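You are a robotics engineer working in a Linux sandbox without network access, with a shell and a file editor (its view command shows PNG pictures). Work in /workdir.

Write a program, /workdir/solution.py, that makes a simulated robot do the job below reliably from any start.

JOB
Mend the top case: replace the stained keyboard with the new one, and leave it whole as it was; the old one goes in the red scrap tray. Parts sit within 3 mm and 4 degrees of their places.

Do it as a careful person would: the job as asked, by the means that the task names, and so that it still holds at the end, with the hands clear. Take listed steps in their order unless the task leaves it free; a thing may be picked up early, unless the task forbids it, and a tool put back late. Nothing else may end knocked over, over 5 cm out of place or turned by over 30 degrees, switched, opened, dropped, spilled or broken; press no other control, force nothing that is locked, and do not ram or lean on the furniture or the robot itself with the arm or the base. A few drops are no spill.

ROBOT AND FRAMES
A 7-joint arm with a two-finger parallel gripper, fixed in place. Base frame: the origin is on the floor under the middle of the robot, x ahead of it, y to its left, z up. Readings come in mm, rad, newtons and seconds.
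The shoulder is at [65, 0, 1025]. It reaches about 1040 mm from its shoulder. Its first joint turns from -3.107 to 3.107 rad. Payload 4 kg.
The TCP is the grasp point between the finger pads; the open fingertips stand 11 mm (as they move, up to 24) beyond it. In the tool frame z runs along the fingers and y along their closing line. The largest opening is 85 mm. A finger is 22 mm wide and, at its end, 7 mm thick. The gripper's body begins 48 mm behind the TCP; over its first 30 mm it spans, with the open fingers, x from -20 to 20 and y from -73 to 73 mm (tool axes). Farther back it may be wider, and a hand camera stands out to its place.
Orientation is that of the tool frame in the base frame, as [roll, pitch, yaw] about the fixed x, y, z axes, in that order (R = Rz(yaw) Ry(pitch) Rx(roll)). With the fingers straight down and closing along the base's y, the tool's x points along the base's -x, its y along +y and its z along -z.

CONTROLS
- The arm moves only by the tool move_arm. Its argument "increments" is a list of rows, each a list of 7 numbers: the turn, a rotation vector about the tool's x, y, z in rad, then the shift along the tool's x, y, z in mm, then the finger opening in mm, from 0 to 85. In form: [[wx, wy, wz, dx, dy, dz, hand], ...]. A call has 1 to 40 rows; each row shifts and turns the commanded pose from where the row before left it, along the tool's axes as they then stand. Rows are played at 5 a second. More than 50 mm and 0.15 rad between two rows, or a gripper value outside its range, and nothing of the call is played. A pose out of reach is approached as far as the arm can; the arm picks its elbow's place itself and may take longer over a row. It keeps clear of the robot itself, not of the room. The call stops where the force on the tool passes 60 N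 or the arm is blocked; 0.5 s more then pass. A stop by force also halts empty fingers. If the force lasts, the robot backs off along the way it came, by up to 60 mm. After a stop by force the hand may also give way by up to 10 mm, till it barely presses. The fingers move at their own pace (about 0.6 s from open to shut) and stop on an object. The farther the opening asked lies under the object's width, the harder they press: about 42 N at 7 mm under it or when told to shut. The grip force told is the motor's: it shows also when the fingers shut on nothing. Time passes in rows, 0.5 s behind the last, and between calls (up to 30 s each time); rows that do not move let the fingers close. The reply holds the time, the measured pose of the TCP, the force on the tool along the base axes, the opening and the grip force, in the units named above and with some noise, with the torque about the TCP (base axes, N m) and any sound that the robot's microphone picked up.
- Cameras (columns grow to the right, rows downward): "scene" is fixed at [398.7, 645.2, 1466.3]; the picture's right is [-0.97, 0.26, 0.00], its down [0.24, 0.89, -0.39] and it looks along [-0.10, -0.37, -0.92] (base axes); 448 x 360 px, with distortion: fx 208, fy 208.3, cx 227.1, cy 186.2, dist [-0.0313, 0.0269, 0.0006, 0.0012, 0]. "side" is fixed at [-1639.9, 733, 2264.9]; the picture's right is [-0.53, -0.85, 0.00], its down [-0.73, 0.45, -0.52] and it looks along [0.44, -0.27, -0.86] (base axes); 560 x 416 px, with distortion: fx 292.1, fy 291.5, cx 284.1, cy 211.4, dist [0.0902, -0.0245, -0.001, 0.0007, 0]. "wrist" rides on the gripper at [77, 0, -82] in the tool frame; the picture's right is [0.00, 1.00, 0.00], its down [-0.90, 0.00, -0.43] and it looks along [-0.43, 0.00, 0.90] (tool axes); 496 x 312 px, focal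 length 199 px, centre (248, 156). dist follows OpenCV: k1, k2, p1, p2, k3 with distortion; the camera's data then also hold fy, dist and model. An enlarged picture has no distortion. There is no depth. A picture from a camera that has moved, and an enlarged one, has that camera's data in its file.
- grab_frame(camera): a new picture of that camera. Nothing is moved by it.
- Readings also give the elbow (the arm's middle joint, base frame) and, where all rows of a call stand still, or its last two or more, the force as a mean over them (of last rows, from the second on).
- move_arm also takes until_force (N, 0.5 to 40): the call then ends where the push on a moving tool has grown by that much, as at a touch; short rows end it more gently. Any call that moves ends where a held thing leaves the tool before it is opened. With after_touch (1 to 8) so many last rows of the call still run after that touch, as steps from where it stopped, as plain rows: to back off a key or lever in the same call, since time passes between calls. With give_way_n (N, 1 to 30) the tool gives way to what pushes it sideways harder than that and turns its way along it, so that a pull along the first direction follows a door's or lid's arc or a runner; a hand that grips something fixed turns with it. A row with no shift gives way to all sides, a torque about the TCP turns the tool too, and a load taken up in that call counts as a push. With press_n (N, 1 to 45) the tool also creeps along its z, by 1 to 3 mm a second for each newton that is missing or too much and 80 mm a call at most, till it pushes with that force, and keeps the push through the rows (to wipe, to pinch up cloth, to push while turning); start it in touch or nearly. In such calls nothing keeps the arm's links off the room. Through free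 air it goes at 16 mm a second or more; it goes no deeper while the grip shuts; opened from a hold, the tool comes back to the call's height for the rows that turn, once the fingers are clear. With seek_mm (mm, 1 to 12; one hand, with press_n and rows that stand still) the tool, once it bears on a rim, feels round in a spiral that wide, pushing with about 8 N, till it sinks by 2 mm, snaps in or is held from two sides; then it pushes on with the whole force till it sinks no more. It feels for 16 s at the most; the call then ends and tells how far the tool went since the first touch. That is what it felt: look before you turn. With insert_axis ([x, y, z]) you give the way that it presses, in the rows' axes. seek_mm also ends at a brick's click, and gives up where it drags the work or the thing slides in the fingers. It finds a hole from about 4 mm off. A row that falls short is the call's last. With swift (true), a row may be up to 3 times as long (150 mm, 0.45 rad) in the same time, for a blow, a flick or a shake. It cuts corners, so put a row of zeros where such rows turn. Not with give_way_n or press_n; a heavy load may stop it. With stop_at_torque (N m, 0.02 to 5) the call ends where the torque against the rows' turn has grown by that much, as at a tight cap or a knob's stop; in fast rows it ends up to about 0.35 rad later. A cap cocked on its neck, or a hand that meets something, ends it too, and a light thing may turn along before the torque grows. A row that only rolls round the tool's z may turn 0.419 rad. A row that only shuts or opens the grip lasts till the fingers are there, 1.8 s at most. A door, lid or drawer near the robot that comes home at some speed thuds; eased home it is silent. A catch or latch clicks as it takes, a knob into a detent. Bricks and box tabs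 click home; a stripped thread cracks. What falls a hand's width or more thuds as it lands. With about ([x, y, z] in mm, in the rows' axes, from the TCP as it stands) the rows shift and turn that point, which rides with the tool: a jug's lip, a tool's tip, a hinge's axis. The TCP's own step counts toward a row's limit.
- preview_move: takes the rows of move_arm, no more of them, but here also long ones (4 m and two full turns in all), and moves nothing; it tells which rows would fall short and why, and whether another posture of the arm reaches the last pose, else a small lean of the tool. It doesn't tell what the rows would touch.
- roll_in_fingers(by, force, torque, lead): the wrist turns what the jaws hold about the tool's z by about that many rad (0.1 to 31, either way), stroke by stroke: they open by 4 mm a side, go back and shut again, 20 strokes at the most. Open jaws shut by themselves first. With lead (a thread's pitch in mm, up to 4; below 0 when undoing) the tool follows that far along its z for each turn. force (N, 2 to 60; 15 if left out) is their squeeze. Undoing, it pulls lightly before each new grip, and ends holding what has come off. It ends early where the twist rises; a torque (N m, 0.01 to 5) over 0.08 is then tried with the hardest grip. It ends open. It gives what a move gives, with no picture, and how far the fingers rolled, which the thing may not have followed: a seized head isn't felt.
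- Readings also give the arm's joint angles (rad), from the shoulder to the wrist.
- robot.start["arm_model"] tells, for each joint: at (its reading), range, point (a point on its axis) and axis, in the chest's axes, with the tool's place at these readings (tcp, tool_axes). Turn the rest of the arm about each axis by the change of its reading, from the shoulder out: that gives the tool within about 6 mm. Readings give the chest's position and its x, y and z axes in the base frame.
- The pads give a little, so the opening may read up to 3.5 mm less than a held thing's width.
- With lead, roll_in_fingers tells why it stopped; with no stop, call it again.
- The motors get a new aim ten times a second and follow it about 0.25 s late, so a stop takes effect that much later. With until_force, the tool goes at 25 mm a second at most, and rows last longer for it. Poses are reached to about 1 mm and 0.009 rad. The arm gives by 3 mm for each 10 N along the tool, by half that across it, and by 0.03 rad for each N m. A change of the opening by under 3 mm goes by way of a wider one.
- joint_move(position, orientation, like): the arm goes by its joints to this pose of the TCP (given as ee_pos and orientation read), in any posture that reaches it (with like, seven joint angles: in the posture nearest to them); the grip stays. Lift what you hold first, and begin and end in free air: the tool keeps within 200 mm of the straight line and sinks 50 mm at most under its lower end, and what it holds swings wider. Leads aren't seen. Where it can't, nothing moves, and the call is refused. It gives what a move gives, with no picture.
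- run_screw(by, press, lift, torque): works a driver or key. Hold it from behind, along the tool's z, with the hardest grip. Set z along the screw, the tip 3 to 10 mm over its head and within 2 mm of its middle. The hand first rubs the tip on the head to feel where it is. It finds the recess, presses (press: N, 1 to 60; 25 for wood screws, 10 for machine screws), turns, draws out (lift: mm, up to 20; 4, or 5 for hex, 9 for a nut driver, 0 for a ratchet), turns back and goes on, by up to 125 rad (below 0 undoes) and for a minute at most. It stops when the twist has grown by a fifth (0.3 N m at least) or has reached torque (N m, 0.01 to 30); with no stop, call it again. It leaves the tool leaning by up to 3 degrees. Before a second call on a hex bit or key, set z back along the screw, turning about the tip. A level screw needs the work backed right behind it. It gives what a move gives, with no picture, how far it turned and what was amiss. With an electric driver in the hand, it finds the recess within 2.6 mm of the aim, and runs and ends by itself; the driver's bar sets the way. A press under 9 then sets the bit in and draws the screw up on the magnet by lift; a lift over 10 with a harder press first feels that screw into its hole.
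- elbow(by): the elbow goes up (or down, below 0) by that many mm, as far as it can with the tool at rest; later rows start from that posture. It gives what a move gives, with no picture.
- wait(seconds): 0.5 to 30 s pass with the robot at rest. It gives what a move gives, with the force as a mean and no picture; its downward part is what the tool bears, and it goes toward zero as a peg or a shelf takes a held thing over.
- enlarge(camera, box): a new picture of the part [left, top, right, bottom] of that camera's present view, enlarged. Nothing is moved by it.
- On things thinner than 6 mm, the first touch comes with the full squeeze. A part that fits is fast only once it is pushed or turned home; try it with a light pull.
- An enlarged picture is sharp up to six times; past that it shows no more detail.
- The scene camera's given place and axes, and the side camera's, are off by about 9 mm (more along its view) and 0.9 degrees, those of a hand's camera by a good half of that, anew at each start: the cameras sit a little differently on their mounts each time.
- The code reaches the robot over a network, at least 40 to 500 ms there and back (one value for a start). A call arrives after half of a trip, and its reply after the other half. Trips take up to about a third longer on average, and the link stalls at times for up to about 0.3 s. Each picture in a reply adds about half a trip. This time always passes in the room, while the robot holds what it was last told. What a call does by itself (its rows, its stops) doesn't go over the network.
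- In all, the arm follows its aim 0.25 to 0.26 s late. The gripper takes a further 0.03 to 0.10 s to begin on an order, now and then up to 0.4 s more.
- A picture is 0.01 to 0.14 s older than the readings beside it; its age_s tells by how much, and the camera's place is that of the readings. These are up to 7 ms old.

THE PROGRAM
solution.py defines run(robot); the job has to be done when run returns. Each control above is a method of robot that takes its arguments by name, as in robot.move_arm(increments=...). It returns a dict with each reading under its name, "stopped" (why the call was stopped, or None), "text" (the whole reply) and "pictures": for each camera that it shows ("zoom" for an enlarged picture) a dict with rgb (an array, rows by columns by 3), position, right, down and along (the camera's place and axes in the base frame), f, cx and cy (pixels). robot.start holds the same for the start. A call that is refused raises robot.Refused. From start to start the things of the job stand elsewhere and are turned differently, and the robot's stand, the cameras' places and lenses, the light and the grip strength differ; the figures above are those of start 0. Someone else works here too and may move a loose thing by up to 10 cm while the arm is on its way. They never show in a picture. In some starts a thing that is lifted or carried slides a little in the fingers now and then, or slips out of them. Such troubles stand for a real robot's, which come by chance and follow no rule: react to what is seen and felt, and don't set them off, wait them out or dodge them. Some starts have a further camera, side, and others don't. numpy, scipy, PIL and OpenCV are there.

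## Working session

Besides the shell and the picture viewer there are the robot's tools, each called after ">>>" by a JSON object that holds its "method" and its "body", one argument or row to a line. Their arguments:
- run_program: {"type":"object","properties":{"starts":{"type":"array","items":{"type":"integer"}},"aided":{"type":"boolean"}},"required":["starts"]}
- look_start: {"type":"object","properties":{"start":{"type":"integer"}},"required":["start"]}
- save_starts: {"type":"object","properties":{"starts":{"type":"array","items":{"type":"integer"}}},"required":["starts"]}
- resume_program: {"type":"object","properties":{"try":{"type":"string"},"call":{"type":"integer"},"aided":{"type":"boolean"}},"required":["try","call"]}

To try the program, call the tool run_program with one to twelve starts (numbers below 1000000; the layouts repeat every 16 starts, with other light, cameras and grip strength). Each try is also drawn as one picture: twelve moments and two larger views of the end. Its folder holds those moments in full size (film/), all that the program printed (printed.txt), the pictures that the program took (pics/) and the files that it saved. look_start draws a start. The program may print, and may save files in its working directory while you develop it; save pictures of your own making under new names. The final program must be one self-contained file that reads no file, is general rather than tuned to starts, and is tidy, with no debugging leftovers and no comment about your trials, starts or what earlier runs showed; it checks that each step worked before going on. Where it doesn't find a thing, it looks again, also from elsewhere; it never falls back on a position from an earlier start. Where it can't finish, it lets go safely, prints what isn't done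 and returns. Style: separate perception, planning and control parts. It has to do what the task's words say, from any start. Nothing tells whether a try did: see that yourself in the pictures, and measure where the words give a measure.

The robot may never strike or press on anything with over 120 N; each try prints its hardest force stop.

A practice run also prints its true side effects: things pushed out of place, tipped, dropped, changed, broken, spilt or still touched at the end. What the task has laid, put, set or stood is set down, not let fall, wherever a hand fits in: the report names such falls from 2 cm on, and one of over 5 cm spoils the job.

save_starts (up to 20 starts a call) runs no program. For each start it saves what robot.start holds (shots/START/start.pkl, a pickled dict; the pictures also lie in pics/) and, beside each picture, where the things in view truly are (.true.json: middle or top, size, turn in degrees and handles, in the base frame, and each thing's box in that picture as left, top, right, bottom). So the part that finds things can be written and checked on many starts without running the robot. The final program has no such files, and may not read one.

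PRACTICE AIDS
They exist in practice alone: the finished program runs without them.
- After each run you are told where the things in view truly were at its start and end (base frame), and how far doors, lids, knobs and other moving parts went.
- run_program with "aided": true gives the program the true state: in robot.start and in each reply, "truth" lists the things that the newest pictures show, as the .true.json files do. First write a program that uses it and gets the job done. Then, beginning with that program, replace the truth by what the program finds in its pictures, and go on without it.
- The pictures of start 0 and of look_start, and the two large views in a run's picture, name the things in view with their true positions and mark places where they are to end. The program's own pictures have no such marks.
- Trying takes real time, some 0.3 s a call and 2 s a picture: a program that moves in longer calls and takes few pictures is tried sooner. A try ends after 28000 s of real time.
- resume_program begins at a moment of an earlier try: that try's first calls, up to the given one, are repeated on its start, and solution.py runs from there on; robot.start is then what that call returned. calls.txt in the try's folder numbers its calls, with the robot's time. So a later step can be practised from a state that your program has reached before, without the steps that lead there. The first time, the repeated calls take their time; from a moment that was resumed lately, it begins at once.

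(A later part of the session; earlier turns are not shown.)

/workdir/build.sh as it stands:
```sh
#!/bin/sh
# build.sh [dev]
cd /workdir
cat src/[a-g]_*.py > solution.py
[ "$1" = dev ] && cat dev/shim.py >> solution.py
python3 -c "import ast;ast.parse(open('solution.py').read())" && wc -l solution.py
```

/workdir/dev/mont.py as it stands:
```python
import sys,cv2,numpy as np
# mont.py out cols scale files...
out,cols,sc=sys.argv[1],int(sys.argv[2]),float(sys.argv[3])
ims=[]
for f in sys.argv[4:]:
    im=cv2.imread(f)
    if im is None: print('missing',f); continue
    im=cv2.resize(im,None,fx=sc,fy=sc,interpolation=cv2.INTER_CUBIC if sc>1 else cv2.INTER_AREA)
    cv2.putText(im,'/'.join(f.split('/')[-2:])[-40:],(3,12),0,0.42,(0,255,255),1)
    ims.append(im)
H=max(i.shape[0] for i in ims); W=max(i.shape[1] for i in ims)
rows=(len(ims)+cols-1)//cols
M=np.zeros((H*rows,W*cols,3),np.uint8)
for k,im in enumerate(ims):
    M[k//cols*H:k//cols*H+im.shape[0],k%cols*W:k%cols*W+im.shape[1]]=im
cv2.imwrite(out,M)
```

```bash
cd /workdir && sed -n 270,600p src/g_*.py; cat dev/shim.py dev/x5.py dev/lib.py dev/vs.py dev/brief.sh
```

```text
        above = flat(*fit.pose[:3, 3], yaw_of(self.seat)) @ cap_grasp()
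        self.bench.fly(raised(above, 45), READY_OPENING)
        views.append(self.arm.look_closely(fit.pose[:3, 3]))
        fit, stance = identify_cap(views, fit.pose)
        if fit.support < 0.55:
            return False
        self.pose, self.stance = fit.pose, stance
        return True

    def locate(self):
        """Looks for the cap where it was last known to be, then all over the case and round it."""
        bench = self.bench
        for spot in bench.search_spots(self.pose, CAP_SEARCH_SPOTS):
            plane = flat(*spot[:2, 3], bench.case[2, 3] + CASE_FLOOR + CAP_HEIGHT, yaw_of(bench.case))
            view = bench.look_from_above(plane[:3, 3], yaw_of(self.seat), 170)
            post = self.arm.pose
            guesses = [guess for _, guess in cap_candidates(view, plane, (260, 180))
                       if all(apart(guess, other) > 9 for other in self.neighbours())]
            for guess in guesses[:5]:
                if self.arm.error(post)[0] > 5:
                    bench.fly(post)
                if self.examine(raised(guess, -CAP_HEIGHT / 2)):
                    return
        raise Unfinished(f'the {self.name} was not found')

    def measure(self, least):
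        """Refines the pose from an enlarged picture; False if the cap is not seen there."""
        fit = fit_cap([self.arm.look_closely(self.pose[:3, 3])], self.pose, self.stance)
        if fit.support >= least:
            self.pose = level(fit.pose, self.pose[2, 3])
        return fit.support >= least

    def take(self, lean=0.0):
        """Grips the cap and draws it up; False if that fails."""
        arm = self.arm
        grasp = cap_grasp(lean, 2 if self.stance == UPRIGHT else 0.6)
        self.bench.fly(raised(self.pose @ grasp, 32), READY_OPENING)
        if self.seated:
            self.measure(0.7)
            self.seat = self.pose
        elif not self.measure(0.35):
            return False
        arm.trim(raised(self.pose @ grasp, 14))
        if not arm.feel([0, 0, -14], 4, 3):
            arm.trim(self.pose @ grasp)
        if arm.pose[2, 3] > (self.pose @ grasp)[2, 3] + 6 or not arm.grip():
            return False
        self.in_tool, self.seated = inv(arm.pose) @ self.pose, False
        self.in_tool[1, 3] = 0
        if arm.feel([0, 0, 14], 35):
            raise Unfinished(f'the {self.name} does not come off')
        return True

    def lower(self, goal):
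        """Carries the held cap over the pins and lowers it at the goal until it touches."""
        arm = self.arm
        z = self.bench.case[2, 3] + PIN_TOP + CAP_HEIGHT / 2 + 7
        arm.move(level(self.pose, z) @ inv(self.in_tool))
        arm.move(level(goal, z) @ inv(self.in_tool))
        arm.trim(raised(goal, 12) @ inv(self.in_tool))
        arm.feel([0, 0, -17], 3, 1.5)
        self.pose = goal

    def bring(self, goal):
        if not self.seated:
            self.pose = roomy_turn(self.bench.case, self.pose, self.stance, self.neighbours())
        if not self.take():
            return False
        self.lower(goal)
        return True

    def tip_over(self):
        """Turns a fallen cap on to its next side, always the same way round and on a free spot."""
        place = righting_place(self.arm.reach, self.bench.case)
        askew = wrap(2 * (yaw_of(self.pose) - yaw_of(place))) / 2 * (self.stance == LYING_DOWN)
        if apart(self.pose, place) > 20 or abs(askew) > 0.5:
            self.bring(place)
            return
        self.pose = flat(*self.pose[:3, 3], yaw_of(place) + askew)
        if self.take(RIGHTING_LEANS[0]):
            self.arm.move(raised(self.pose @ cap_grasp(RIGHTING_LEANS[1], 0), 14))
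            self.arm.feel([0, 0, -18], 3, 1.5)

    def press_home(self):
        """Pushes the cap on to its pin; the snap tells that it has caught."""
        arm = self.arm

        def height():
            return (arm.pose @ self.in_tool)[2, 3] - self.seat[2, 3]

        arm.sounds = ''
        if not self.bring(self.seat):
            return
        for goal in (self.seat, self.seat, self.spot):
            if height() > 4:
                arm.seek()
            if height() < 6:
                arm.press(20, 8)
                arm.press(3)
            if 'snap' in arm.sounds:
                self.seated = True
                return
            arm.feel([0, 0, 14 - height()], 35)
            self.lower(goal)

    def attempt(self, action):
        try:
            action()
        except Slipped:
            print(f'The {self.name} has slipped out of the fingers.')
            self.pose = self.arm.pose @ self.in_tool
        self.arm.release()

    def is_parked(self):
        return self.stance == UPRIGHT and apart(self.pose, self.spot) < 6

    def park(self):
        """Stands the cap upright on its spot, however it lies now, and sees that it is there."""
        for _ in range(2 * ATTEMPTS):
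            if self.is_parked():
                return
            self.attempt(self.tip_over if self.stance != UPRIGHT else lambda: self.bring(self.spot))
            self.bench.rise()
            if not (self.is_parked() and self.measure(0.65)):
                self.locate()
        raise Unfinished(f'the {self.name} could not be stood on its spot')

    def fit(self):
        for _ in range(ATTEMPTS):
            self.attempt(self.press_home)
            if self.seated:
                return
            self.locate()
            self.park()
        raise Unfinished(f'the {self.name} did not snap home')


# ======================================================================================
# The job
# ======================================================================================

class Job:
    def __init__(self, robot):
        self.arm = Arm(robot)
        self.bench = Bench(self.arm)
        self.plate = self.bracket = self.old = self.new = None
        self.caps = []

    def find_the_case(self):
        bench = self.bench
        bench.survey()
        self.plate = Part(bench, 'plate', PLATE, SheetLook(PLATE))
        self.bracket = Part(bench, 'bracket', BRACKET, SheetLook(BRACKET))
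        self.caps += [Cap(bench, name, self.caps) for name in CAP_SEATS]

    def tidy(self):
        """Puts back what has left its waiting place on the palm rest, so that it is in no way."""
        bench = self.bench
        waiting = [cap for cap in self.caps if not cap.seated]
        if not waiting:
            return
        view = bench.overview(bench.case @ PALM_REST, 230)
        for cap in waiting:
            if not shows_cap(view, cap.pose):
                cap.locate()
                cap.park()
        if not self.bracket.seated:
            spot = bench.case @ BRACKET_SPOT
            seen = self.bracket.look.fit([view], spot, SHIFTED, (5, 2.5, 1.5)).support > 0.6
            if not seen and not self.bracket.lies_at(spot, 8):
                self.bracket.park(spot)

    def remove_the_caps(self):
        for cap in self.caps:
            cap.park()
            self.tidy()

    def remove_the_bracket(self):
        self.bracket.park(self.bench.case @ BRACKET_SPOT)

    def remove_the_plate(self):
        for spot in PLATE_SPOTS:
            goal = self.bench.case @ spot
            if (choose_grasp(self.arm.reach, PLATE, self.plate.pose, [goal])
                    and is_plain(self.bench.overview(goal), goal @ flat(y=13), (PLATE.size[0] + 10, 70))):
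                self.plate.park(goal)
                return
        raise Unfinished('there is no free place for the plate')

    def tray_places(self):
        self.bench.locate_tray()
        depth = TRAY_FLOOR + KEYBOARD.thickness - TRAY_HEIGHT
        return [self.bench.tray @ flat(z=depth, yaw=yaw) for yaw in (0, np.pi)]

    def is_scrapped(self):
        places = self.tray_places()
        self.old.locate()
        return min(offset(KEYBOARD, self.old.pose, place) for place in places) < 20

    def scrap_the_old_keyboard(self):
        bench = self.bench
        seat = bench.case @ KEYBOARD.seat
        look = KeyboardLook(bench.overview(seat, 230), seat)
        self.old = Part(bench, 'stained keyboard', KEYBOARD, look)
        self.new = Part(bench, 'new keyboard', KEYBOARD, look, bench.case @ BESIDE_CASE[0])
        self.old.twin, self.new.twin = self.new, self.old
        self.new.locate()
        self.old.transfer(self.tray_places, self.is_scrapped)

    def fit_the_new_keyboard(self):
        self.tidy()
        self.new.fit()

    def refit_the_plate(self):
        self.tidy()
        self.plate.fit()

    def refit_the_bracket(self):
        self.bracket.fit()

    def refit_the_caps(self):
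        self.tidy()
        for cap in reversed(self.caps):
            cap.fit()

    def check_the_result(self):
        if not self.is_scrapped():
            self.old.transfer(self.tray_places, self.is_scrapped)
        self.bench.overview(self.bench.case)

    def let_go(self):
        """Sets down whatever is held, right where it is, and takes the hand away."""
        arm = self.arm
        try:
            if arm.holding:
                arm.feel([0, 0, -90], 4)
        except Slipped:
            pass
        arm.release()
        arm.feel([0, 0, 80], 15, 5)


def run(robot):
    job = Job(robot)
    steps = [job.find_the_case, job.remove_the_caps, job.remove_the_bracket, job.remove_the_plate,
             job.scrap_the_old_keyboard, job.fit_the_new_keyboard, job.refit_the_plate,
             job.refit_the_bracket, job.refit_the_caps, job.check_the_result]
    for number, step in enumerate(steps):
        try:
            step()
        except (Unfinished, Slipped, robot.Refused) as trouble:
            left = ', '.join(later.__name__.replace('_', ' ') for later in steps[number:])
            print(f'Stopped, because {trouble}. Not done: {left}.')
            job.let_go()
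            return
    print('The keyboard is replaced.')


# ---- development shim (not part of the final program)
import pickle as _pk, functools as _ft, time as _tm, traceback as _tb
np.set_printoptions(suppress=True, precision=2, linewidth=170)
import builtins as _bi
_LOG = open('log.txt', 'w')
def print(*a, **k):
    _bi.print(*a, file=_LOG, flush=True)
    if not str(a[0]).startswith(' '): _bi.print(*a)
_S = dict(n=0, job=None, truth=None, calls=0)
_NAMES = {'plate': 'backing plate', 'bracket': 'steel bracket'}
def _show(p):
    return '%s y%.2f rp%s' % (p[:3, 3].round(2), np.degrees(yaw_of(p)), np.degrees(untwist(inv(flat(yaw=yaw_of(p))) @ p)[:2]).round(2))
def _incase(p):
    j = _S['job'] and _S['job'].bench
    return _show(inv(j.case) @ p) if j and j.case is not None else _show(p)
class _Robot:
    def __init__(s, r): s._r = r; s.start = r.start; s.Refused = r.Refused
    def __getattr__(s, name):
        f = getattr(s._r, name)
        def g(**kw):
            r = f(**kw); _S['calls'] += 1
            if r.get('truth'): _S['truth'] = r['truth']
            if name not in ('grab_frame', 'enlarge'):
                odd = [l for l in r['text'].splitlines() if l.startswith('heard')]
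                guard = {k: v for k, v in kw.items() if k != 'increments'}
                if guard or r['stopped'] or odd or VERBOSE:
                    j = _S['job'].bench; tool = frame(Rotation.from_euler('xyz', r['orientation']).as_matrix(), r['ee_pos'])
                    tip = apply(inv(j.case) @ tool, [0, 0, FINGER_REACH]) if j.case is not None else tool[:3, 3]
                    print('      #%d t%.0f' % (_S['calls'], r['clock']), guard, 'tip', tip.round(2), 'F', r.get('mean force', r['wrist_force']), 'w', r['width'], (r['stopped'] or '')[:60], odd or '')
            return r
        return g
VERBOSE = False
_view = Arm.view
def _v(self, picture):
    v = _view(self, picture); _S['n'] += 1; j = _S['job'].bench
    d = dict(picture); d['rgb'] = cv2.imencode('.png', np.asarray(picture['rgb']))[1]
    _pk.dump(dict(pic=d, mount=self.hand.mount, corr=self.hand.correction, w=self.reply['width'], truth=_S['truth'], case=j.case), open('v%03d.pkl' % _S['n'], 'wb'))
    return v
Arm.view = _v
def _true(name, pose):
    c = [t for t in (_S['truth'] or []) if t['name'] == _NAMES.get(name, name) and 'centre' in t]
    if not c: return ''
    t = min(c, key=lambda t: norm(np.array(t['centre']) - pose[:3, 3]))
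    return '| true-est xy %s yaw %.1f tilt %s z %s' % ((np.array(t['centre'][:2]) - pose[:2, 3]).round(1), (t['yaw'] - np.degrees(yaw_of(pose)) + 45) % 90 - 45, t['tilt'], t['foot_top_z'])
def _wrap(owner, name, after):
    f = owner[name] if isinstance(owner, dict) else getattr(owner, name)
    @_ft.wraps(f)
    def g(*a, **k):
        r = f(*a, **k); after(r, *a); return r
    if isinstance(owner, dict): owner[name] = g
    else: setattr(owner, name, g)
_G = globals()
_wrap(_G, 'calibrate', lambda r, v, c, h, *s: print('  cal', _show(r.pose), 'sup %.2f' % r.support, 'corr', untwist(h.correction)[:3] * 1000, untwist(h.correction)[3:], _true('plate', r.pose)))
_wrap(_G, 'find_holder', lambda r, *a: print('  holder %.2f' % r[0], _show(r[1])))
_wrap(_G, 'recognise', lambda r, *a: print('  v%d recognise %.2f' % (_S['n'], r.support), _incase(r.pose)))
_wrap(_G, 'find_tray', lambda r, *a: print('  v%d tray' % _S['n'], r and ('%.2f' % r.support, _incase(r.pose)), [t for t in (_S['truth'] or []) if 'tray' in t['name']][:1], r and _show(r.pose)))
_wrap(_G, 'is_plain', lambda r, v, p, s: print('  v%d plain' % _S['n'], r, _incase(p)))
_wrap(_G, 'choose_grasp', lambda r, *a: print('  grasp', r and (r[0][:3, 2].round(2), r[0][:3, 0].round(2), _incase(r[1]))))
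_wrap(Part, 'locate', lambda r, p: print('  located', p.name, _incase(p.pose), _true(p.name, p.pose)))
_wrap(Part, 'pick', lambda r, p, g: print('  v%d pick' % _S['n'], p.name, r, _incase(p.pose)))
_wrap(Part, 'is_seated', lambda r, p: print('  seated', p.name, r))
_wrap(Part, 'lower', lambda r, p, g: print('  lower', p.name, '%.2f' % r, _show(inv(g) @ p.arm.pose @ p.in_tool)))
_wrap(Part, 'gauge', lambda r, p: print('  v%d gauge' % _S['n'], p.name, r, 'sup %.2f' % _S.get('sup', -1), 'handle', apply(p.in_tool, [*p.shape.handle, 0]), 'x', (p.in_tool[:3, 0] * 1000).round(), 'y', (p.in_tool[:3, 1] * 1000).round(), _true(p.name, p.arm.pose @ p.in_tool)))
_wrap(Cap, 'locate', lambda r, p: print('  located', p.name, p.stance, _incase(p.pose), _true('retaining cap', p.pose)))
_wrap(Cap, 'measure', lambda r, p, l: print('  v%d cap' % _S['n'], p.name, r, '%.2f' % _S.get('sup', -1), _incase(p.pose), _true('retaining cap', p.pose)))
_wrap(Cap, 'take', lambda r, p, *a: r or print('  take FAILED', p.name))
_wrap(_G, 'identify_cap', lambda r, v, g: print('  v%d identify %.2f' % (_S['n'], r[0].support), r[1], _incase(r[0].pose), _true('retaining cap', r[0].pose)))
_wrap(_G, 'shows_cap', lambda r, v, p: r or print('  v%d cap NOT SHOWN' % _S['n'], _incase(p), _true('retaining cap', p)))
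_wrap(SheetLook, 'fit', lambda r, *a: _S.update(sup=r.support))
_wrap(KeyboardLook, 'fit', lambda r, *a: _S.update(sup=r.support))
_wrap(_G, 'fit_cap', lambda r, *a: _S.update(sup=r.support))
_wrap(Arm, 'move', lambda r, a, g, *k: r or print('  MOVE FELL SHORT', a.error(g), _incase(g), a.reply['joint angles'], a.reply['stopped']))
_init = Job.__init__
def _i(self, robot):
    _S['job'] = self; _init(self, robot)
Job.__init__ = _i
_run = run
def run(robot):
    t = _tm.process_time()
    try: _run(_Robot(robot))
    except Exception: print(_tb.format_exc())
    print('END clock', _S['job'].arm.reply['clock'], 'calls', _S['calls'], 'views', _S['n'], 'cpu %.0f' % (_tm.process_time() - t))

def _run(robot):
    job = Job(robot); job.find_the_case(); arm, b = job.arm, job.bench
    def guarded(f):
        try: f()
        except Unfinished as e: print('UNFINISHED', e)
    # caps set on the bench, on the plate, on the light bar; then searched for
    for cap, where in zip(job.caps[:3], [flat(150,-190,BENCH+5.5,np.pi/2), flat(100,-10,PLATE_TOP+5.5,np.pi/2), flat(-30,-135,8.5,np.pi/2)]):
        cap.attempt(lambda: cap.bring(b.case @ where))
        print('PUT', cap.name, _show(where))
        cap.pose = cap.pose @ flat(25, 20)
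        guarded(cap.locate)
        guarded(cap.park)
    cap = job.caps[3]; cap.park()
    cap.attempt(lambda: cap.bring(righting_place(arm.reach, b.case))); cap.locate()
    print('TIP'); cap.stance = UPSIDE_DOWN; cap.attempt(cap.tip_over)
    guarded(cap.locate); guarded(cap.park)
import pickle,glob,time,json,os
for f in sorted(glob.glob('/workdir/src/[a-g]_*.py')): exec(compile(open(f).read(),f,'exec'))
np.set_printoptions(suppress=True,precision=3,linewidth=170)
def show(p): return 'xyz %s yaw %.2f rp %s'%(p[:3,3].round(2),np.degrees(yaw_of(p)),np.degrees(untwist(inv(flat(yaw=yaw_of(p)))@p)[:2]).round(2))
def draw(view,marks_pose_list,name,scale=2):
    im=cv2.resize(view.rgb[:,:,::-1].astype(np.uint8),None,fx=scale,fy=scale,interpolation=cv2.INTER_CUBIC)
    for m,pose in marks_pose_list:
        if not len(m.points): continue
        r=misfit(m,pose)
        for p,e in zip(view.pixels(apply(pose,m.points)),r):
            cv2.circle(im,(int(p[0]*scale*16),int(p[1]*scale*16)),24,(0,255,0) if abs(e)<0.8 else (0,0,255),-1,cv2.LINE_AA,4)
    cv2.imwrite(name,im)
def rundir(run):
    r,_,s=str(run).partition('s'); return f'/workdir/runs/{int(r):03d}_start{s or "*"}'
def rec(run,n):
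    d=pickle.load(open(glob.glob(rundir(run)+f'/v{n:03d}.pkl')[0],'rb')); p=dict(d['pic']); p['rgb']=cv2.imdecode(p['rgb'],1)
    h=HandCamera(d['mount']); h.correction=d['corr']; h.doubt=2
    v=View(p,h,d['w']); v.case=d['case']; v.truth=d['truth']; return v
# vs.py run cols scale n...   montage of recorded views; run like 15s3
import sys,pickle,glob,cv2,numpy as np,subprocess
run=sys.argv[1]; fs=[]
for a in sys.argv[4:]:
    r=a.split(':')[0] if ':' in a else run; a=a.split(':')[-1]
    k,_,s=r.partition('s')
    for n in (range(int(a.split('-')[0]),int(a.split('-')[1])+1) if '-' in a else [int(a)]):
        g=glob.glob(f'/workdir/runs/{int(k):03d}_start{s or "*"}/v{n:03d}.pkl')
        if not g: continue
        d=pickle.load(open(g[0],'rb')); f=f'/tmp/{r}_v{n}.png'; cv2.imwrite(f,cv2.imdecode(d['pic']['rgb'],1)[:,:,::-1]); fs.append(f)
subprocess.run(['python3','/workdir/dev/mont.py','/tmp/m.png',sys.argv[2],sys.argv[3]]+fs)
#!/bin/sh
# brief.sh dir : log without the routine guarded calls
f=/workdir/runs/$1/log.txt; [ -f $f ] || f=/workdir/runs/$1/printed.txt
grep -v "^      #" $f | sed "s/ \+/ /g; s/stained keyboard/old/; s/new keyboard/new/; s/\[{'name.*//" | cut -c1-175
```

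```bash
cd /workdir && ./build.sh dev && dev/brief.sh 016_start3 | tail -70
```

```text
1562 solution.py
 v95 identify 0.35 lying down [ -22.03 -103.08 -9.34] y88.69 rp[0. 0.] | true-est xy [27.2 47. ] yaw 13.2 tilt 87 z [751.0, 767.0]
 v96 identify 1.00 lying down [-68.93 -76.1 13.83] y5.13 rp[0. 0.] | true-est xy [0.2 0.1] yaw 6.8 tilt 87 z [751.0, 767.0]
 v97 identify 0.60 lying down [-68.9 -76.07 9.86] y4.84 rp[0. 0.] | true-est xy [0.2 0.1] yaw 7.1 tilt 87 z [751.0, 767.0]
 located near left cap lying down [-68.9 -76.07 9.86] y4.84 rp[0. 0.] | true-est xy [0.2 0.1] yaw 7.1 tilt 87 z [751.0, 767.0]
 MOVE FELL SHORT (np.float64(6.00093610181526), np.float64(0.10776556299689659)) [-77.1 -76.77 67.54] y-175.16 rp[177.25 0. ] [-0.305, 1.508, -1.744, 1.913, -1.698, -2.049, 3.
 MOVE FELL SHORT (np.float64(7.705182024412015), np.float64(0.09969359401666361)) [-77.1 -76.77 63.27] y-175.16 rp[177.25 0. ] [-0.3, 1.506, -1.74, 1.922, -1.698, -2.051, 3.06
 v98 cap near left cap True 0.79 [-69.16 -76.33 9.86] y-174.31 rp[0. 0.] | true-est xy [ 0.5 -0.1] yaw 6.2 tilt 87 z [751.0, 767.0]
 take FAILED near left cap
 v100 identify 0.35 lying down [ -27.58 -101.01 8.86] y91.20 rp[0. 0.] | true-est xy [25.1 41.5] yaw 10.7 tilt 87 z [751.0, 767.0]
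 v101 identify 1.00 lying down [-68.79 -75.98 13.89] y5.06 rp[0. 0.] | true-est xy [0.1 0.2] yaw 6.9 tilt 87 z [751.0, 767.0]
 v102 identify 0.66 lying down [-68.84 -75.97 10.27] y4.62 rp[0. 0.] | true-est xy [0.1 0.2] yaw 7.3 tilt 87 z [751.0, 767.0]
 located near left cap lying down [-68.84 -75.97 10.27] y4.62 rp[0. 0.] | true-est xy [0.1 0.2] yaw 7.3 tilt 87 z [751.0, 767.0]
 MOVE FELL SHORT (np.float64(7.994520159872002), np.float64(0.09890101399385093)) [-77.04 -76.63 67.54] y-175.38 rp[177.25 0. ] [-0.302, 1.503, -1.744, 1.918, -1.705, -2.049, 
 MOVE FELL SHORT (np.float64(10.066061539269105), np.float64(0.0889744990489184)) [-77.04 -76.63 63.68] y-175.38 rp[177.25 0. ] [-0.297, 1.501, -1.737, 1.927, -1.703, -2.049, 
 v103 cap near left cap True 0.79 [-69.74 -76.22 10.27] y-174.30 rp[0. 0.] | true-est xy [ 0.4 -0.7] yaw 6.2 tilt 87 z [751.0, 767.0]
 take FAILED near left cap
 v105 identify 0.38 lying down [ -23.19 -102.36 -1.47] y88.35 rp[0. 0.] | true-est xy [26.4 45.9] yaw 13.6 tilt 87 z [751.0, 767.0]
 v106 identify 1.00 lying down [-68.79 -76.15 13.89] y5.12 rp[0. 0.] | true-est xy [0.3 0.2] yaw 6.8 tilt 87 z [751.0, 767.0]
 v107 identify 0.58 lying down [-68.8 -76.1 9.56] y4.78 rp[0. 0.] | true-est xy [0.2 0.2] yaw 7.1 tilt 87 z [751.0, 767.0]
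 located near left cap lying down [-68.8 -76.1 9.56] y4.78 rp[0. 0.] | true-est xy [0.2 0.2] yaw 7.1 tilt 87 z [751.0, 767.0]
 MOVE FELL SHORT (np.float64(5.494616712892154), np.float64(0.12124407730737341)) [-77. -76.79 67.54] y-175.22 rp[177.25 0. ] [-0.312, 1.508, -1.751, 1.909, -1.703, -2.049, 3.
 MOVE FELL SHORT (np.float64(7.556682906823675), np.float64(0.10329620240184867)) [-77. -76.79 62.98] y-175.22 rp[177.25 0. ] [-0.305, 1.506, -1.744, 1.922, -1.7, -2.049, 3.06
 v108 cap near left cap True 0.83 [-68.91 -76. 9.56] y-174.40 rp[0. 0.] | true-est xy [0.1 0.1] yaw 6.3 tilt 87 z [751.0, 767.0]
 take FAILED near left cap
 v110 identify 0.38 lying down [ -25.36 -100.94 0.14] y88.23 rp[0. 0.] | true-est xy [25. 43.7] yaw 13.7 tilt 87 z [751.0, 767.0]
 v111 identify 1.00 lying down [-68.93 -76.06 13.83] y4.80 rp[0. 0.] | true-est xy [0.2 0.1] yaw 7.1 tilt 87 z [751.0, 767.0]
 v112 identify 0.72 lying down [-68.86 -76.03 10.43] y4.47 rp[0. 0.] | true-est xy [0.2 0.2] yaw 7.5 tilt 87 z [751.0, 767.0]
 located near left cap lying down [-68.86 -76.03 10.43] y4.47 rp[0. 0.] | true-est xy [0.2 0.2] yaw 7.5 tilt 87 z [751.0, 767.0]
 MOVE FELL SHORT (np.float64(6.385635490216288), np.float64(0.10800424383022844)) [-77.06 -76.67 67.54] y-175.53 rp[177.25 0. ] [-0.305, 1.506, -1.745, 1.913, -1.703, -2.053, 
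 MOVE FELL SHORT (np.float64(8.198535875919752), np.float64(0.09111227535897626)) [-77.06 -76.67 63.85] y-175.53 rp[177.25 0. ] [-0.305, 1.506, -1.744, 1.923, -1.702, -2.049, 
 v113 cap near left cap True 0.79 [-69.92 -76.39 10.43] y-174.42 rp[0. 0.] | true-est xy [ 0.5 -0.9] yaw 6.3 tilt 87 z [751.0, 767.0]
 take FAILED near left cap
 v115 identify 0.27 lying down [ -24.03 -101.81 -3.85] y93.26 rp[0. 0.] | true-est xy [25.9 45. ] yaw 8.7 tilt 87 z [751.0, 767.0]
 v116 identify 1.00 lying down [-68.86 -76.11 14.13] y5.01 rp[0. 0.] | true-est xy [0.3 0.2] yaw 6.9 tilt 87 z [751.0, 767.0]
 v117 identify 0.64 lying down [-68.74 -76.09 10. ] y4.48 rp[0. 0.] | true-est xy [0.2 0.3] yaw 7.4 tilt 87 z [751.0, 767.0]
 located near left cap lying down [-68.74 -76.09 10. ] y4.48 rp[0. 0.] | true-est xy [0.2 0.3] yaw 7.4 tilt 87 z [751.0, 767.0]
 MOVE FELL SHORT (np.float64(5.204920782520872), np.float64(0.10754343366600208)) [-76.94 -76.73 67.54] y-175.52 rp[177.25 -0. ] [-0.309, 1.504, -1.744, 1.911, -1.7, -2.049, 3
 MOVE FELL SHORT (np.float64(7.332374160718662), np.float64(0.09054879890523491)) [-76.94 -76.73 63.42] y-175.52 rp[177.25 -0. ] [-0.302, 1.503, -1.737, 1.923, -1.698, -2.047,
 v118 cap near left cap True 0.79 [-69.4 -76.22 10. ] y-174.31 rp[0. 0.] | true-est xy [ 0.4 -0.4] yaw 6.2 tilt 87 z [751.0, 767.0]
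 take FAILED near left cap
 v120 identify 0.31 lying down [-27.91 -99.22 8.77] y0.29 rp[0. 0.] | true-est xy [23.3 41.2] yaw 11.6 tilt 87 z [751.0, 767.0]
 v121 identify 1.00 lying down [-68.92 -75.97 14.18] y4.98 rp[0. 0.] | true-est xy [0.1 0.1] yaw 6.9 tilt 87 z [751.0, 767.0]
 v122 identify 0.68 lying down [-68.81 -75.94 10.04] y4.47 rp[0. 0.] | true-est xy [0.1 0.2] yaw 7.4 tilt 87 z [751.0, 767.0]
 located near left cap lying down [-68.81 -75.94 10.04] y4.47 rp[0. 0.] | true-est xy [0.1 0.2] yaw 7.4 tilt 87 z [751.0, 767.0]
 MOVE FELL SHORT (np.float64(5.762056781176612), np.float64(0.10688650784980154)) [-77.02 -76.58 67.54] y-175.53 rp[177.25 0. ] [-0.309, 1.503, -1.749, 1.918, -1.702, -2.051, 
 MOVE FELL SHORT (np.float64(8.005056389080313), np.float64(0.09818230282230322)) [-77.02 -76.58 63.46] y-175.53 rp[177.25 0. ] [-0.307, 1.503, -1.747, 1.922, -1.7, -2.047, 3.
 v123 cap near left cap True 0.79 [-69.4 -76.23 10.04] y-174.54 rp[0. 0.] | true-est xy [ 0.4 -0.4] yaw 6.5 tilt 87 z [751.0, 767.0]
 take FAILED near left cap
 v125 identify 0.23 lying down [-27.66 -99.49 8.27] y-0.50 rp[0. 0.] | true-est xy [23.6 41.4] yaw 12.4 tilt 87 z [751.0, 767.0]
 v126 identify 1.00 lying down [-68.99 -75.9 13.99] y4.98 rp[0. 0.] | true-est xy [0. 0.] yaw 6.9 tilt 87 z [751.0, 767.0]
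 v127 identify 0.64 lying down [-68.88 -75.87 9.87] y4.51 rp[0. 0.] | true-est xy [0. 0.2] yaw 7.4 tilt 87 z [751.0, 767.0]
 located near left cap lying down [-68.88 -75.87 9.87] y4.51 rp[0. 0.] | true-est xy [0. 0.2] yaw 7.4 tilt 87 z [751.0, 767.0]
 MOVE FELL SHORT (np.float64(6.558151724772877), np.float64(0.11246074268375357)) [-77.09 -76.51 67.54] y-175.49 rp[177.25 0. ] [-0.307, 1.504, -1.742, 1.916, -1.702, -2.047, 
 MOVE FELL SHORT (np.float64(7.33321236245896), np.float64(0.09474361020935233)) [-77.09 -76.51 63.29] y-175.49 rp[177.25 0. ] [-0.305, 1.504, -1.738, 1.922, -1.698, -2.046, 3
 v128 cap near left cap True 0.79 [-69.41 -76.19 9.87] y-174.37 rp[0. 0.] | true-est xy [ 0.3 -0.4] yaw 6.3 tilt 87 z [751.0, 767.0]
 take FAILED near left cap
 v130 identify 0.27 lying down [ -28.67 -101.34 9.24] y168.40 rp[0. 0.] | true-est xy [25.4 40.4] yaw 23.5 tilt 87 z [751.0, 767.0]
 v131 identify 1.00 lying down [-68.9 -76.07 13.59] y5.16 rp[0. 0.] | true-est xy [0.2 0.1] yaw 6.8 tilt 87 z [751.0, 767.0]
 v132 identify 0.60 lying down [-68.89 -76.06 9.92] y4.74 rp[0. 0.] | true-est xy [0.2 0.1] yaw 7.2 tilt 87 z [751.0, 767.0]
 located near left cap lying down [-68.89 -76.06 9.92] y4.74 rp[0. 0.] | true-est xy [0.2 0.1] yaw 7.2 tilt 87 z [751.0, 767.0]
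 MOVE FELL SHORT (np.float64(5.947502981468631), np.float64(0.11178540152898499)) [-77.09 -76.74 67.54] y-175.26 rp[177.25 -0. ] [-0.305, 1.503, -1.744, 1.916, -1.702, -2.049,
 MOVE FELL SHORT (np.float64(8.249484208332692), np.float64(0.09634854776853832)) [-77.09 -76.74 63.34] y-175.26 rp[177.25 -0. ] [-0.305, 1.503, -1.742, 1.925, -1.7, -2.046, 3
 v133 cap near left cap True 0.83 [-69.25 -76.01 9.92] y-174.34 rp[0. 0.] | true-est xy [ 0.2 -0.2] yaw 6.3 tilt 87 z [751.0, 767.0]
 take FAILED near left cap
 v135 identify 0.27 lying down [ -24.6 -101.53 -2.51] y87.93 rp[0. 0.] | true-est xy [25.6 44.5] yaw 14.0 tilt 87 z [751.0, 767.0]
 v136 identify 1.00 lying down [-68.93 -76.09 14.29] y4.94 rp[0. 0.] | true-est xy [0.2 0.1] yaw 7.0 tilt 87 z [751.0, 767.0]
 v137 identify 0.60 lying down [-68.79 -76.04 9.53] y4.44 rp[0. 0.] | true-est xy [0.2 0.2] yaw 7.5 tilt 87 z [751.0, 767.0]
 located near left cap lying down [-68.79 -76.04 9.53] y4.44 rp[0. 0.] | true-est xy [0.2 0.2] yaw 7.5 tilt 87 z [751.0, 767.0]
UNFINISHED the near left cap could not be stood on its spot
END clock 1015.7 calls 582 views 137 cpu 122
```

>>> {"method": "run_program", "body": {
  "starts": [5,6,7,8,9,10],
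  "aided": true
}}

```text
start 5: the program ran to its end; ended at 680 s after 396 calls; force stops 0; side effects: none; picture: runs/017_start5/film.png
truly, at the start (base frame, mm): new keyboard middle [534.0, 358.0, 751.0], turned 180.0 degrees; backing plate middle [525.0, 40.0, 764.0], turned -90.0 degrees; steel bracket middle [525.0, 193.0, 765.0], turned -90.0 degrees; retaining cap middle [481.0, 204.0, 767.0], turned -90.0 degrees; retaining cap middle [569.0, 204.0, 767.0], turned -90.0 degrees; retaining cap middle [481.0, -124.0, 766.0], turned -90.0 degrees; retaining cap middle [569.0, -124.0, 766.0], turned -90.0 degrees; stained keyboard middle [525.0, 40.0, 764.0], turned -90.0 degrees; red scrap tray top [465.0, -303.0, 744.0], turned -85.0 degrees; address label middle [555.0, 560.0, 815.0], turned -90.0 degrees; label feeder middle [581.0, 560.0, 777.0], turned -90.0 degrees
truly, at the end (base frame, mm): new keyboard middle [526.0, 40.0, 764.0], turned -90.0 degrees; backing plate middle [525.0, 40.0, 764.0], turned -90.0 degrees; steel bracket middle [525.0, 193.0, 765.0], turned -90.0 degrees; retaining cap middle [481.0, 204.0, 767.0], turned -90.0 degrees; retaining cap middle [569.0, 204.0, 767.0], turned -90.0 degrees; retaining cap middle [481.0, -124.0, 766.0], turned -90.0 degrees; retaining cap middle [569.0, -124.0, 766.0], turned -90.0 degrees; stained keyboard middle [465.0, -302.0, 755.0], turned -175.0 degrees; red scrap tray top [465.0, -303.0, 744.0], turned -85.0 degrees; leaflet middle [793.0, -58.0, 873.0], turned -80.0 degrees; red scrap tray middle [465.0, -303.0, 752.0], turned -85.0 degrees
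truly, parts that move: brown mailer right inner wall turns from 90 (shut) to 0 (open) degrees: 0 at the start, 0 to 0 on the way, 0 at the end; brown mailer right back ear turns from 90 (shut) to 0 (open) degrees: 0 at the start, 0 to 0 on the way, 0 at the end; brown mailer right outer wall turns from 90 (shut) to 0 (open) degrees: 0 at the start, 0 to 0 on the way, 0 at the end; brown mailer right lid wing turns from 90 (shut) to 0 (open) degrees: 0 at the start, 0 to 0 on the way, 0 at the end; brown mailer right front ear turns from 90 (shut) to 0 (open) degrees: -0 at the start, -0 to -0 on the way, -0 at the end
The keyboard is replaced.
END clock 679.6 calls 396 views 83 cpu 18

start 6: the program ran to its end; ended at 589 s after 377 calls; force stops 0; side effects: none; picture: runs/017_start6/film.png
truly, at the start (base frame, mm): new keyboard middle [196.0, 669.0, 751.0], turned 59.0 degrees; backing plate middle [484.0, 470.0, 764.0], turned -45.0 degrees; steel bracket middle [376.0, 579.0, 765.0], turned -45.0 degrees; retaining cap middle [337.0, 555.0, 767.0], turned -45.0 degrees; retaining cap middle [399.0, 617.0, 767.0], turned -45.0 degrees; retaining cap middle [569.0, 323.0, 766.0], turned -45.0 degrees; retaining cap middle [631.0, 386.0, 766.0], turned -45.0 degrees; stained keyboard middle [484.0, 470.0, 764.0], turned -45.0 degrees; red scrap tray top [690.0, 200.0, 744.0], turned -44.0 degrees
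truly, at the end (base frame, mm): new keyboard middle [484.0, 471.0, 764.0], turned -45.0 degrees; backing plate middle [484.0, 471.0, 764.0], turned -45.0 degrees; steel bracket middle [376.0, 579.0, 765.0], turned -45.0 degrees; retaining cap middle [337.0, 555.0, 767.0], turned -45.0 degrees; retaining cap middle [399.0, 617.0, 767.0], turned -45.0 degrees; retaining cap middle [569.0, 323.0, 766.0], turned -46.0 degrees; retaining cap middle [631.0, 386.0, 766.0], turned -46.0 degrees; stained keyboard middle [690.0, 200.0, 755.0], turned -134.0 degrees; red scrap tray top [690.0, 200.0, 744.0], turned -44.0 degrees; leaflet middle [746.0, 585.0, 873.0], turned -50.0 degrees; red scrap tray middle [690.0, 200.0, 752.0], turned -44.0 degrees
truly, parts that move: brown mailer right inner wall turns from 90 (shut) to 0 (open) degrees: 0 at the start, 0 to 0 on the way, 0 at the end; brown mailer right wall top turns from 90 (shut) to 0 (open) degrees: 0 at the start, 0 to 0 on the way, 0 at the end; brown mailer right outer wall turns from 90 (shut) to 0 (open) degrees: 0 at the start, 0 to 0 on the way, 0 at the end; brown mailer right back ear turns from 90 (shut) to 0 (open) degrees: 0 at the start, 0 to 0 on the way, 0 at the end
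The keyboard is replaced.
END clock 589.0 calls 377 views 82 cpu 31

start 7: the program ran to its end; ended at 628 s after 394 calls; force stops 0; side effects: none; picture: runs/017_start7/film.png
truly, at the start (base frame, mm): new keyboard middle [300.0, 683.0, 751.0], turned 42.0 degrees; backing plate middle [484.0, 400.0, 764.0], turned -45.0 degrees; steel bracket middle [376.0, 508.0, 765.0], turned -45.0 degrees; retaining cap middle [337.0, 485.0, 767.0], turned -45.0 degrees; retaining cap middle [399.0, 547.0, 767.0], turned -45.0 degrees; retaining cap middle [569.0, 253.0, 766.0], turned -45.0 degrees; retaining cap middle [631.0, 315.0, 766.0], turned -45.0 degrees; stained keyboard middle [484.0, 400.0, 764.0], turned -45.0 degrees; red scrap tray top [698.0, 115.0, 744.0], turned -54.0 degrees
truly, at the end (base frame, mm): new keyboard middle [485.0, 399.0, 764.0], turned -45.0 degrees; backing plate middle [484.0, 399.0, 764.0], turned -45.0 degrees; steel bracket middle [376.0, 507.0, 765.0], turned -45.0 degrees; retaining cap middle [337.0, 485.0, 767.0], turned -45.0 degrees; retaining cap middle [399.0, 547.0, 767.0], turned -47.0 degrees; retaining cap middle [569.0, 253.0, 766.0], turned -45.0 degrees; retaining cap middle [631.0, 315.0, 766.0], turned -48.0 degrees; stained keyboard middle [697.0, 116.0, 755.0], turned -144.0 degrees; red scrap tray top [698.0, 115.0, 744.0], turned -54.0 degrees; leaflet middle [711.0, 582.0, 873.0], turned -50.0 degrees; red scrap tray middle [698.0, 115.0, 752.0], turned -54.0 degrees
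truly, parts that move: brown mailer right inner wall turns from 90 (shut) to 0 (open) degrees: 0 at the start, 0 to 0 on the way, 0 at the end; brown mailer right wall top turns from 90 (shut) to 0 (open) degrees: 0 at the start, 0 to 0 on the way, 0 at the end; brown mailer right back ear turns from 90 (shut) to 0 (open) degrees: 0 at the start, 0 to 0 on the way, 0 at the end; brown mailer right outer wall turns from 90 (shut) to 0 (open) degrees: 0 at the start, 0 to 0 on the way, 0 at the end
The keyboard is replaced.
END clock 627.5 calls 394 views 83 cpu 32

start 8: the program ran to its end; ended at 663 s after 395 calls; force stops 0; side effects: none; picture: runs/017_start8/film.png
truly, at the start (base frame, mm): new keyboard middle [221.0, 648.0, 751.0], turned 56.0 degrees; backing plate middle [484.0, 470.0, 764.0], turned -45.0 degrees; steel bracket middle [376.0, 579.0, 765.0], turned -45.0 degrees; retaining cap middle [337.0, 555.0, 767.0], turned -45.0 degrees; retaining cap middle [399.0, 617.0, 767.0], turned -45.0 degrees; retaining cap middle [569.0, 323.0, 766.0], turned -45.0 degrees; stained keyboard middle [484.0, 470.0, 764.0], turned -45.0 degrees; red scrap tray top [676.0, 215.0, 744.0], turned -46.0 degrees
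truly, at the end (base frame, mm): new keyboard middle [484.0, 471.0, 764.0], turned -45.0 degrees; backing plate middle [484.0, 471.0, 764.0], turned -45.0 degrees; steel bracket middle [375.0, 578.0, 765.0], turned -45.0 degrees; retaining cap middle [337.0, 555.0, 767.0], turned -67.0 degrees; retaining cap middle [399.0, 617.0, 767.0], turned -45.0 degrees; retaining cap middle [569.0, 323.0, 766.0], turned -45.0 degrees; retaining cap middle [631.0, 386.0, 766.0], turned -44.0 degrees; stained keyboard middle [677.0, 216.0, 755.0], turned -137.0 degrees; red scrap tray top [676.0, 215.0, 744.0], turned -46.0 degrees; leaflet middle [626.0, 681.0, 873.0], turned -46.0 degrees; red scrap tray middle [676.0, 215.0, 752.0], turned -46.0 degrees
truly, parts that move: brown mailer right inner wall turns from 90 (shut) to 0 (open) degrees: 0 at the start, 0 to 0 on the way, 0 at the end; brown mailer right wall top turns from 90 (shut) to 0 (open) degrees: 0 at the start, 0 to 0 on the way, 0 at the end
The keyboard is replaced.
END clock 663.0 calls 395 views 83 cpu 45

start 9: the program ran to its end; ended at 617 s after 379 calls; force stops 0; side effects: none; picture: runs/017_start9/film.png
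truly, at the start (base frame, mm): new keyboard middle [184.0, 511.0, 751.0], turned 55.0 degrees; backing plate middle [449.0, 364.0, 764.0], turned -45.0 degrees; steel bracket middle [341.0, 472.0, 765.0], turned -45.0 degrees; retaining cap middle [302.0, 449.0, 767.0], turned -45.0 degrees; retaining cap middle [364.0, 511.0, 767.0], turned -45.0 degrees; retaining cap middle [534.0, 217.0, 766.0], turned -45.0 degrees; retaining cap middle [596.0, 280.0, 766.0], turned -45.0 degrees; stained keyboard middle [449.0, 364.0, 764.0], turned -45.0 degrees; red scrap tray top [638.0, 71.0, 744.0], turned -42.0 degrees; leaflet middle [649.0, 521.0, 873.0], turned -49.0 degrees
truly, at the end (base frame, mm): new keyboard middle [449.0, 363.0, 764.0], turned -45.0 degrees; backing plate middle [449.0, 365.0, 764.0], turned -45.0 degrees; steel bracket middle [340.0, 472.0, 765.0], turned -45.0 degrees; retaining cap middle [302.0, 449.0, 767.0], turned -44.0 degrees; retaining cap middle [364.0, 511.0, 767.0], turned -45.0 degrees; retaining cap middle [534.0, 217.0, 766.0], turned -45.0 degrees; retaining cap middle [596.0, 280.0, 766.0], turned -45.0 degrees; stained keyboard middle [639.0, 72.0, 755.0], turned -132.0 degrees; red scrap tray top [638.0, 71.0, 744.0], turned -42.0 degrees; leaflet middle [649.0, 521.0, 873.0], turned -49.0 degrees; red scrap tray middle [638.0, 71.0, 752.0], turned -42.0 degrees
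truly, parts that move: brown mailer right inner wall turns from 90 (shut) to 0 (open) degrees: 0 at the start, 0 to 0 on the way, 0 at the end; brown mailer right wall top turns from 90 (shut) to 0 (open) degrees: 0 at the start, 0 to 0 on the way, 0 at the end
The keyboard is replaced.
END clock 616.9 calls 379 views 82 cpu 38

start 10: the program ran to its end; ended at 659 s after 432 calls; force stops 0; side effects: none; picture: runs/017_start10/film.png
truly, at the start (base frame, mm): new keyboard middle [114.0, 633.0, 751.0], turned 51.0 degrees; backing plate middle [378.0, 435.0, 764.0], turned -45.0 degrees; steel bracket middle [270.0, 543.0, 765.0], turned -45.0 degrees; retaining cap middle [231.0, 520.0, 767.0], turned -45.0 degrees; retaining cap middle [293.0, 582.0, 767.0], turned -45.0 degrees; retaining cap middle [463.0, 288.0, 766.0], turned -45.0 degrees; retaining cap middle [525.0, 350.0, 766.0], turned -45.0 degrees; stained keyboard middle [378.0, 435.0, 764.0], turned -45.0 degrees; red scrap tray top [600.0, 179.0, 744.0], turned -43.0 degrees; address label middle [31.0, 824.0, 815.0], turned -45.0 degrees
truly, at the end (base frame, mm): new keyboard middle [377.0, 435.0, 764.0], turned -45.0 degrees; backing plate middle [377.0, 435.0, 764.0], turned -45.0 degrees; steel bracket middle [270.0, 542.0, 765.0], turned -45.0 degrees; retaining cap middle [231.0, 520.0, 767.0], turned -45.0 degrees; retaining cap middle [293.0, 582.0, 767.0], turned -22.0 degrees; retaining cap middle [463.0, 288.0, 766.0], turned -45.0 degrees; retaining cap middle [525.0, 350.0, 766.0], turned -22.0 degrees; stained keyboard middle [601.0, 180.0, 755.0], turned -133.0 degrees; red scrap tray top [600.0, 179.0, 744.0], turned -43.0 degrees; leaflet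 middle [516.0, 671.0, 873.0], turned -34.0 degrees; red scrap tray middle [600.0, 179.0, 752.0], turned -43.0 degrees
truly, parts that move: brown mailer right inner wall turns from 90 (shut) to 0 (open) degrees: 0 at the start, 0 to 0 on the way, 0 at the end; brown mailer right wall top turns from 90 (shut) to 0 (open) degrees: 0 at the start, 0 to 0 on the way, 0 at the end; brown mailer right outer wall turns from 90 (shut) to 0 (open) degrees: 0 at the start, 0 to 0 on the way, 0 at the end; brown mailer right back ear turns from 90 (shut) to 0 (open) degrees: 0 at the start, 0 to 0 on the way, 0 at the end
The keyboard is replaced.
END clock 658.6 calls 432 views 87 cpu 20
```

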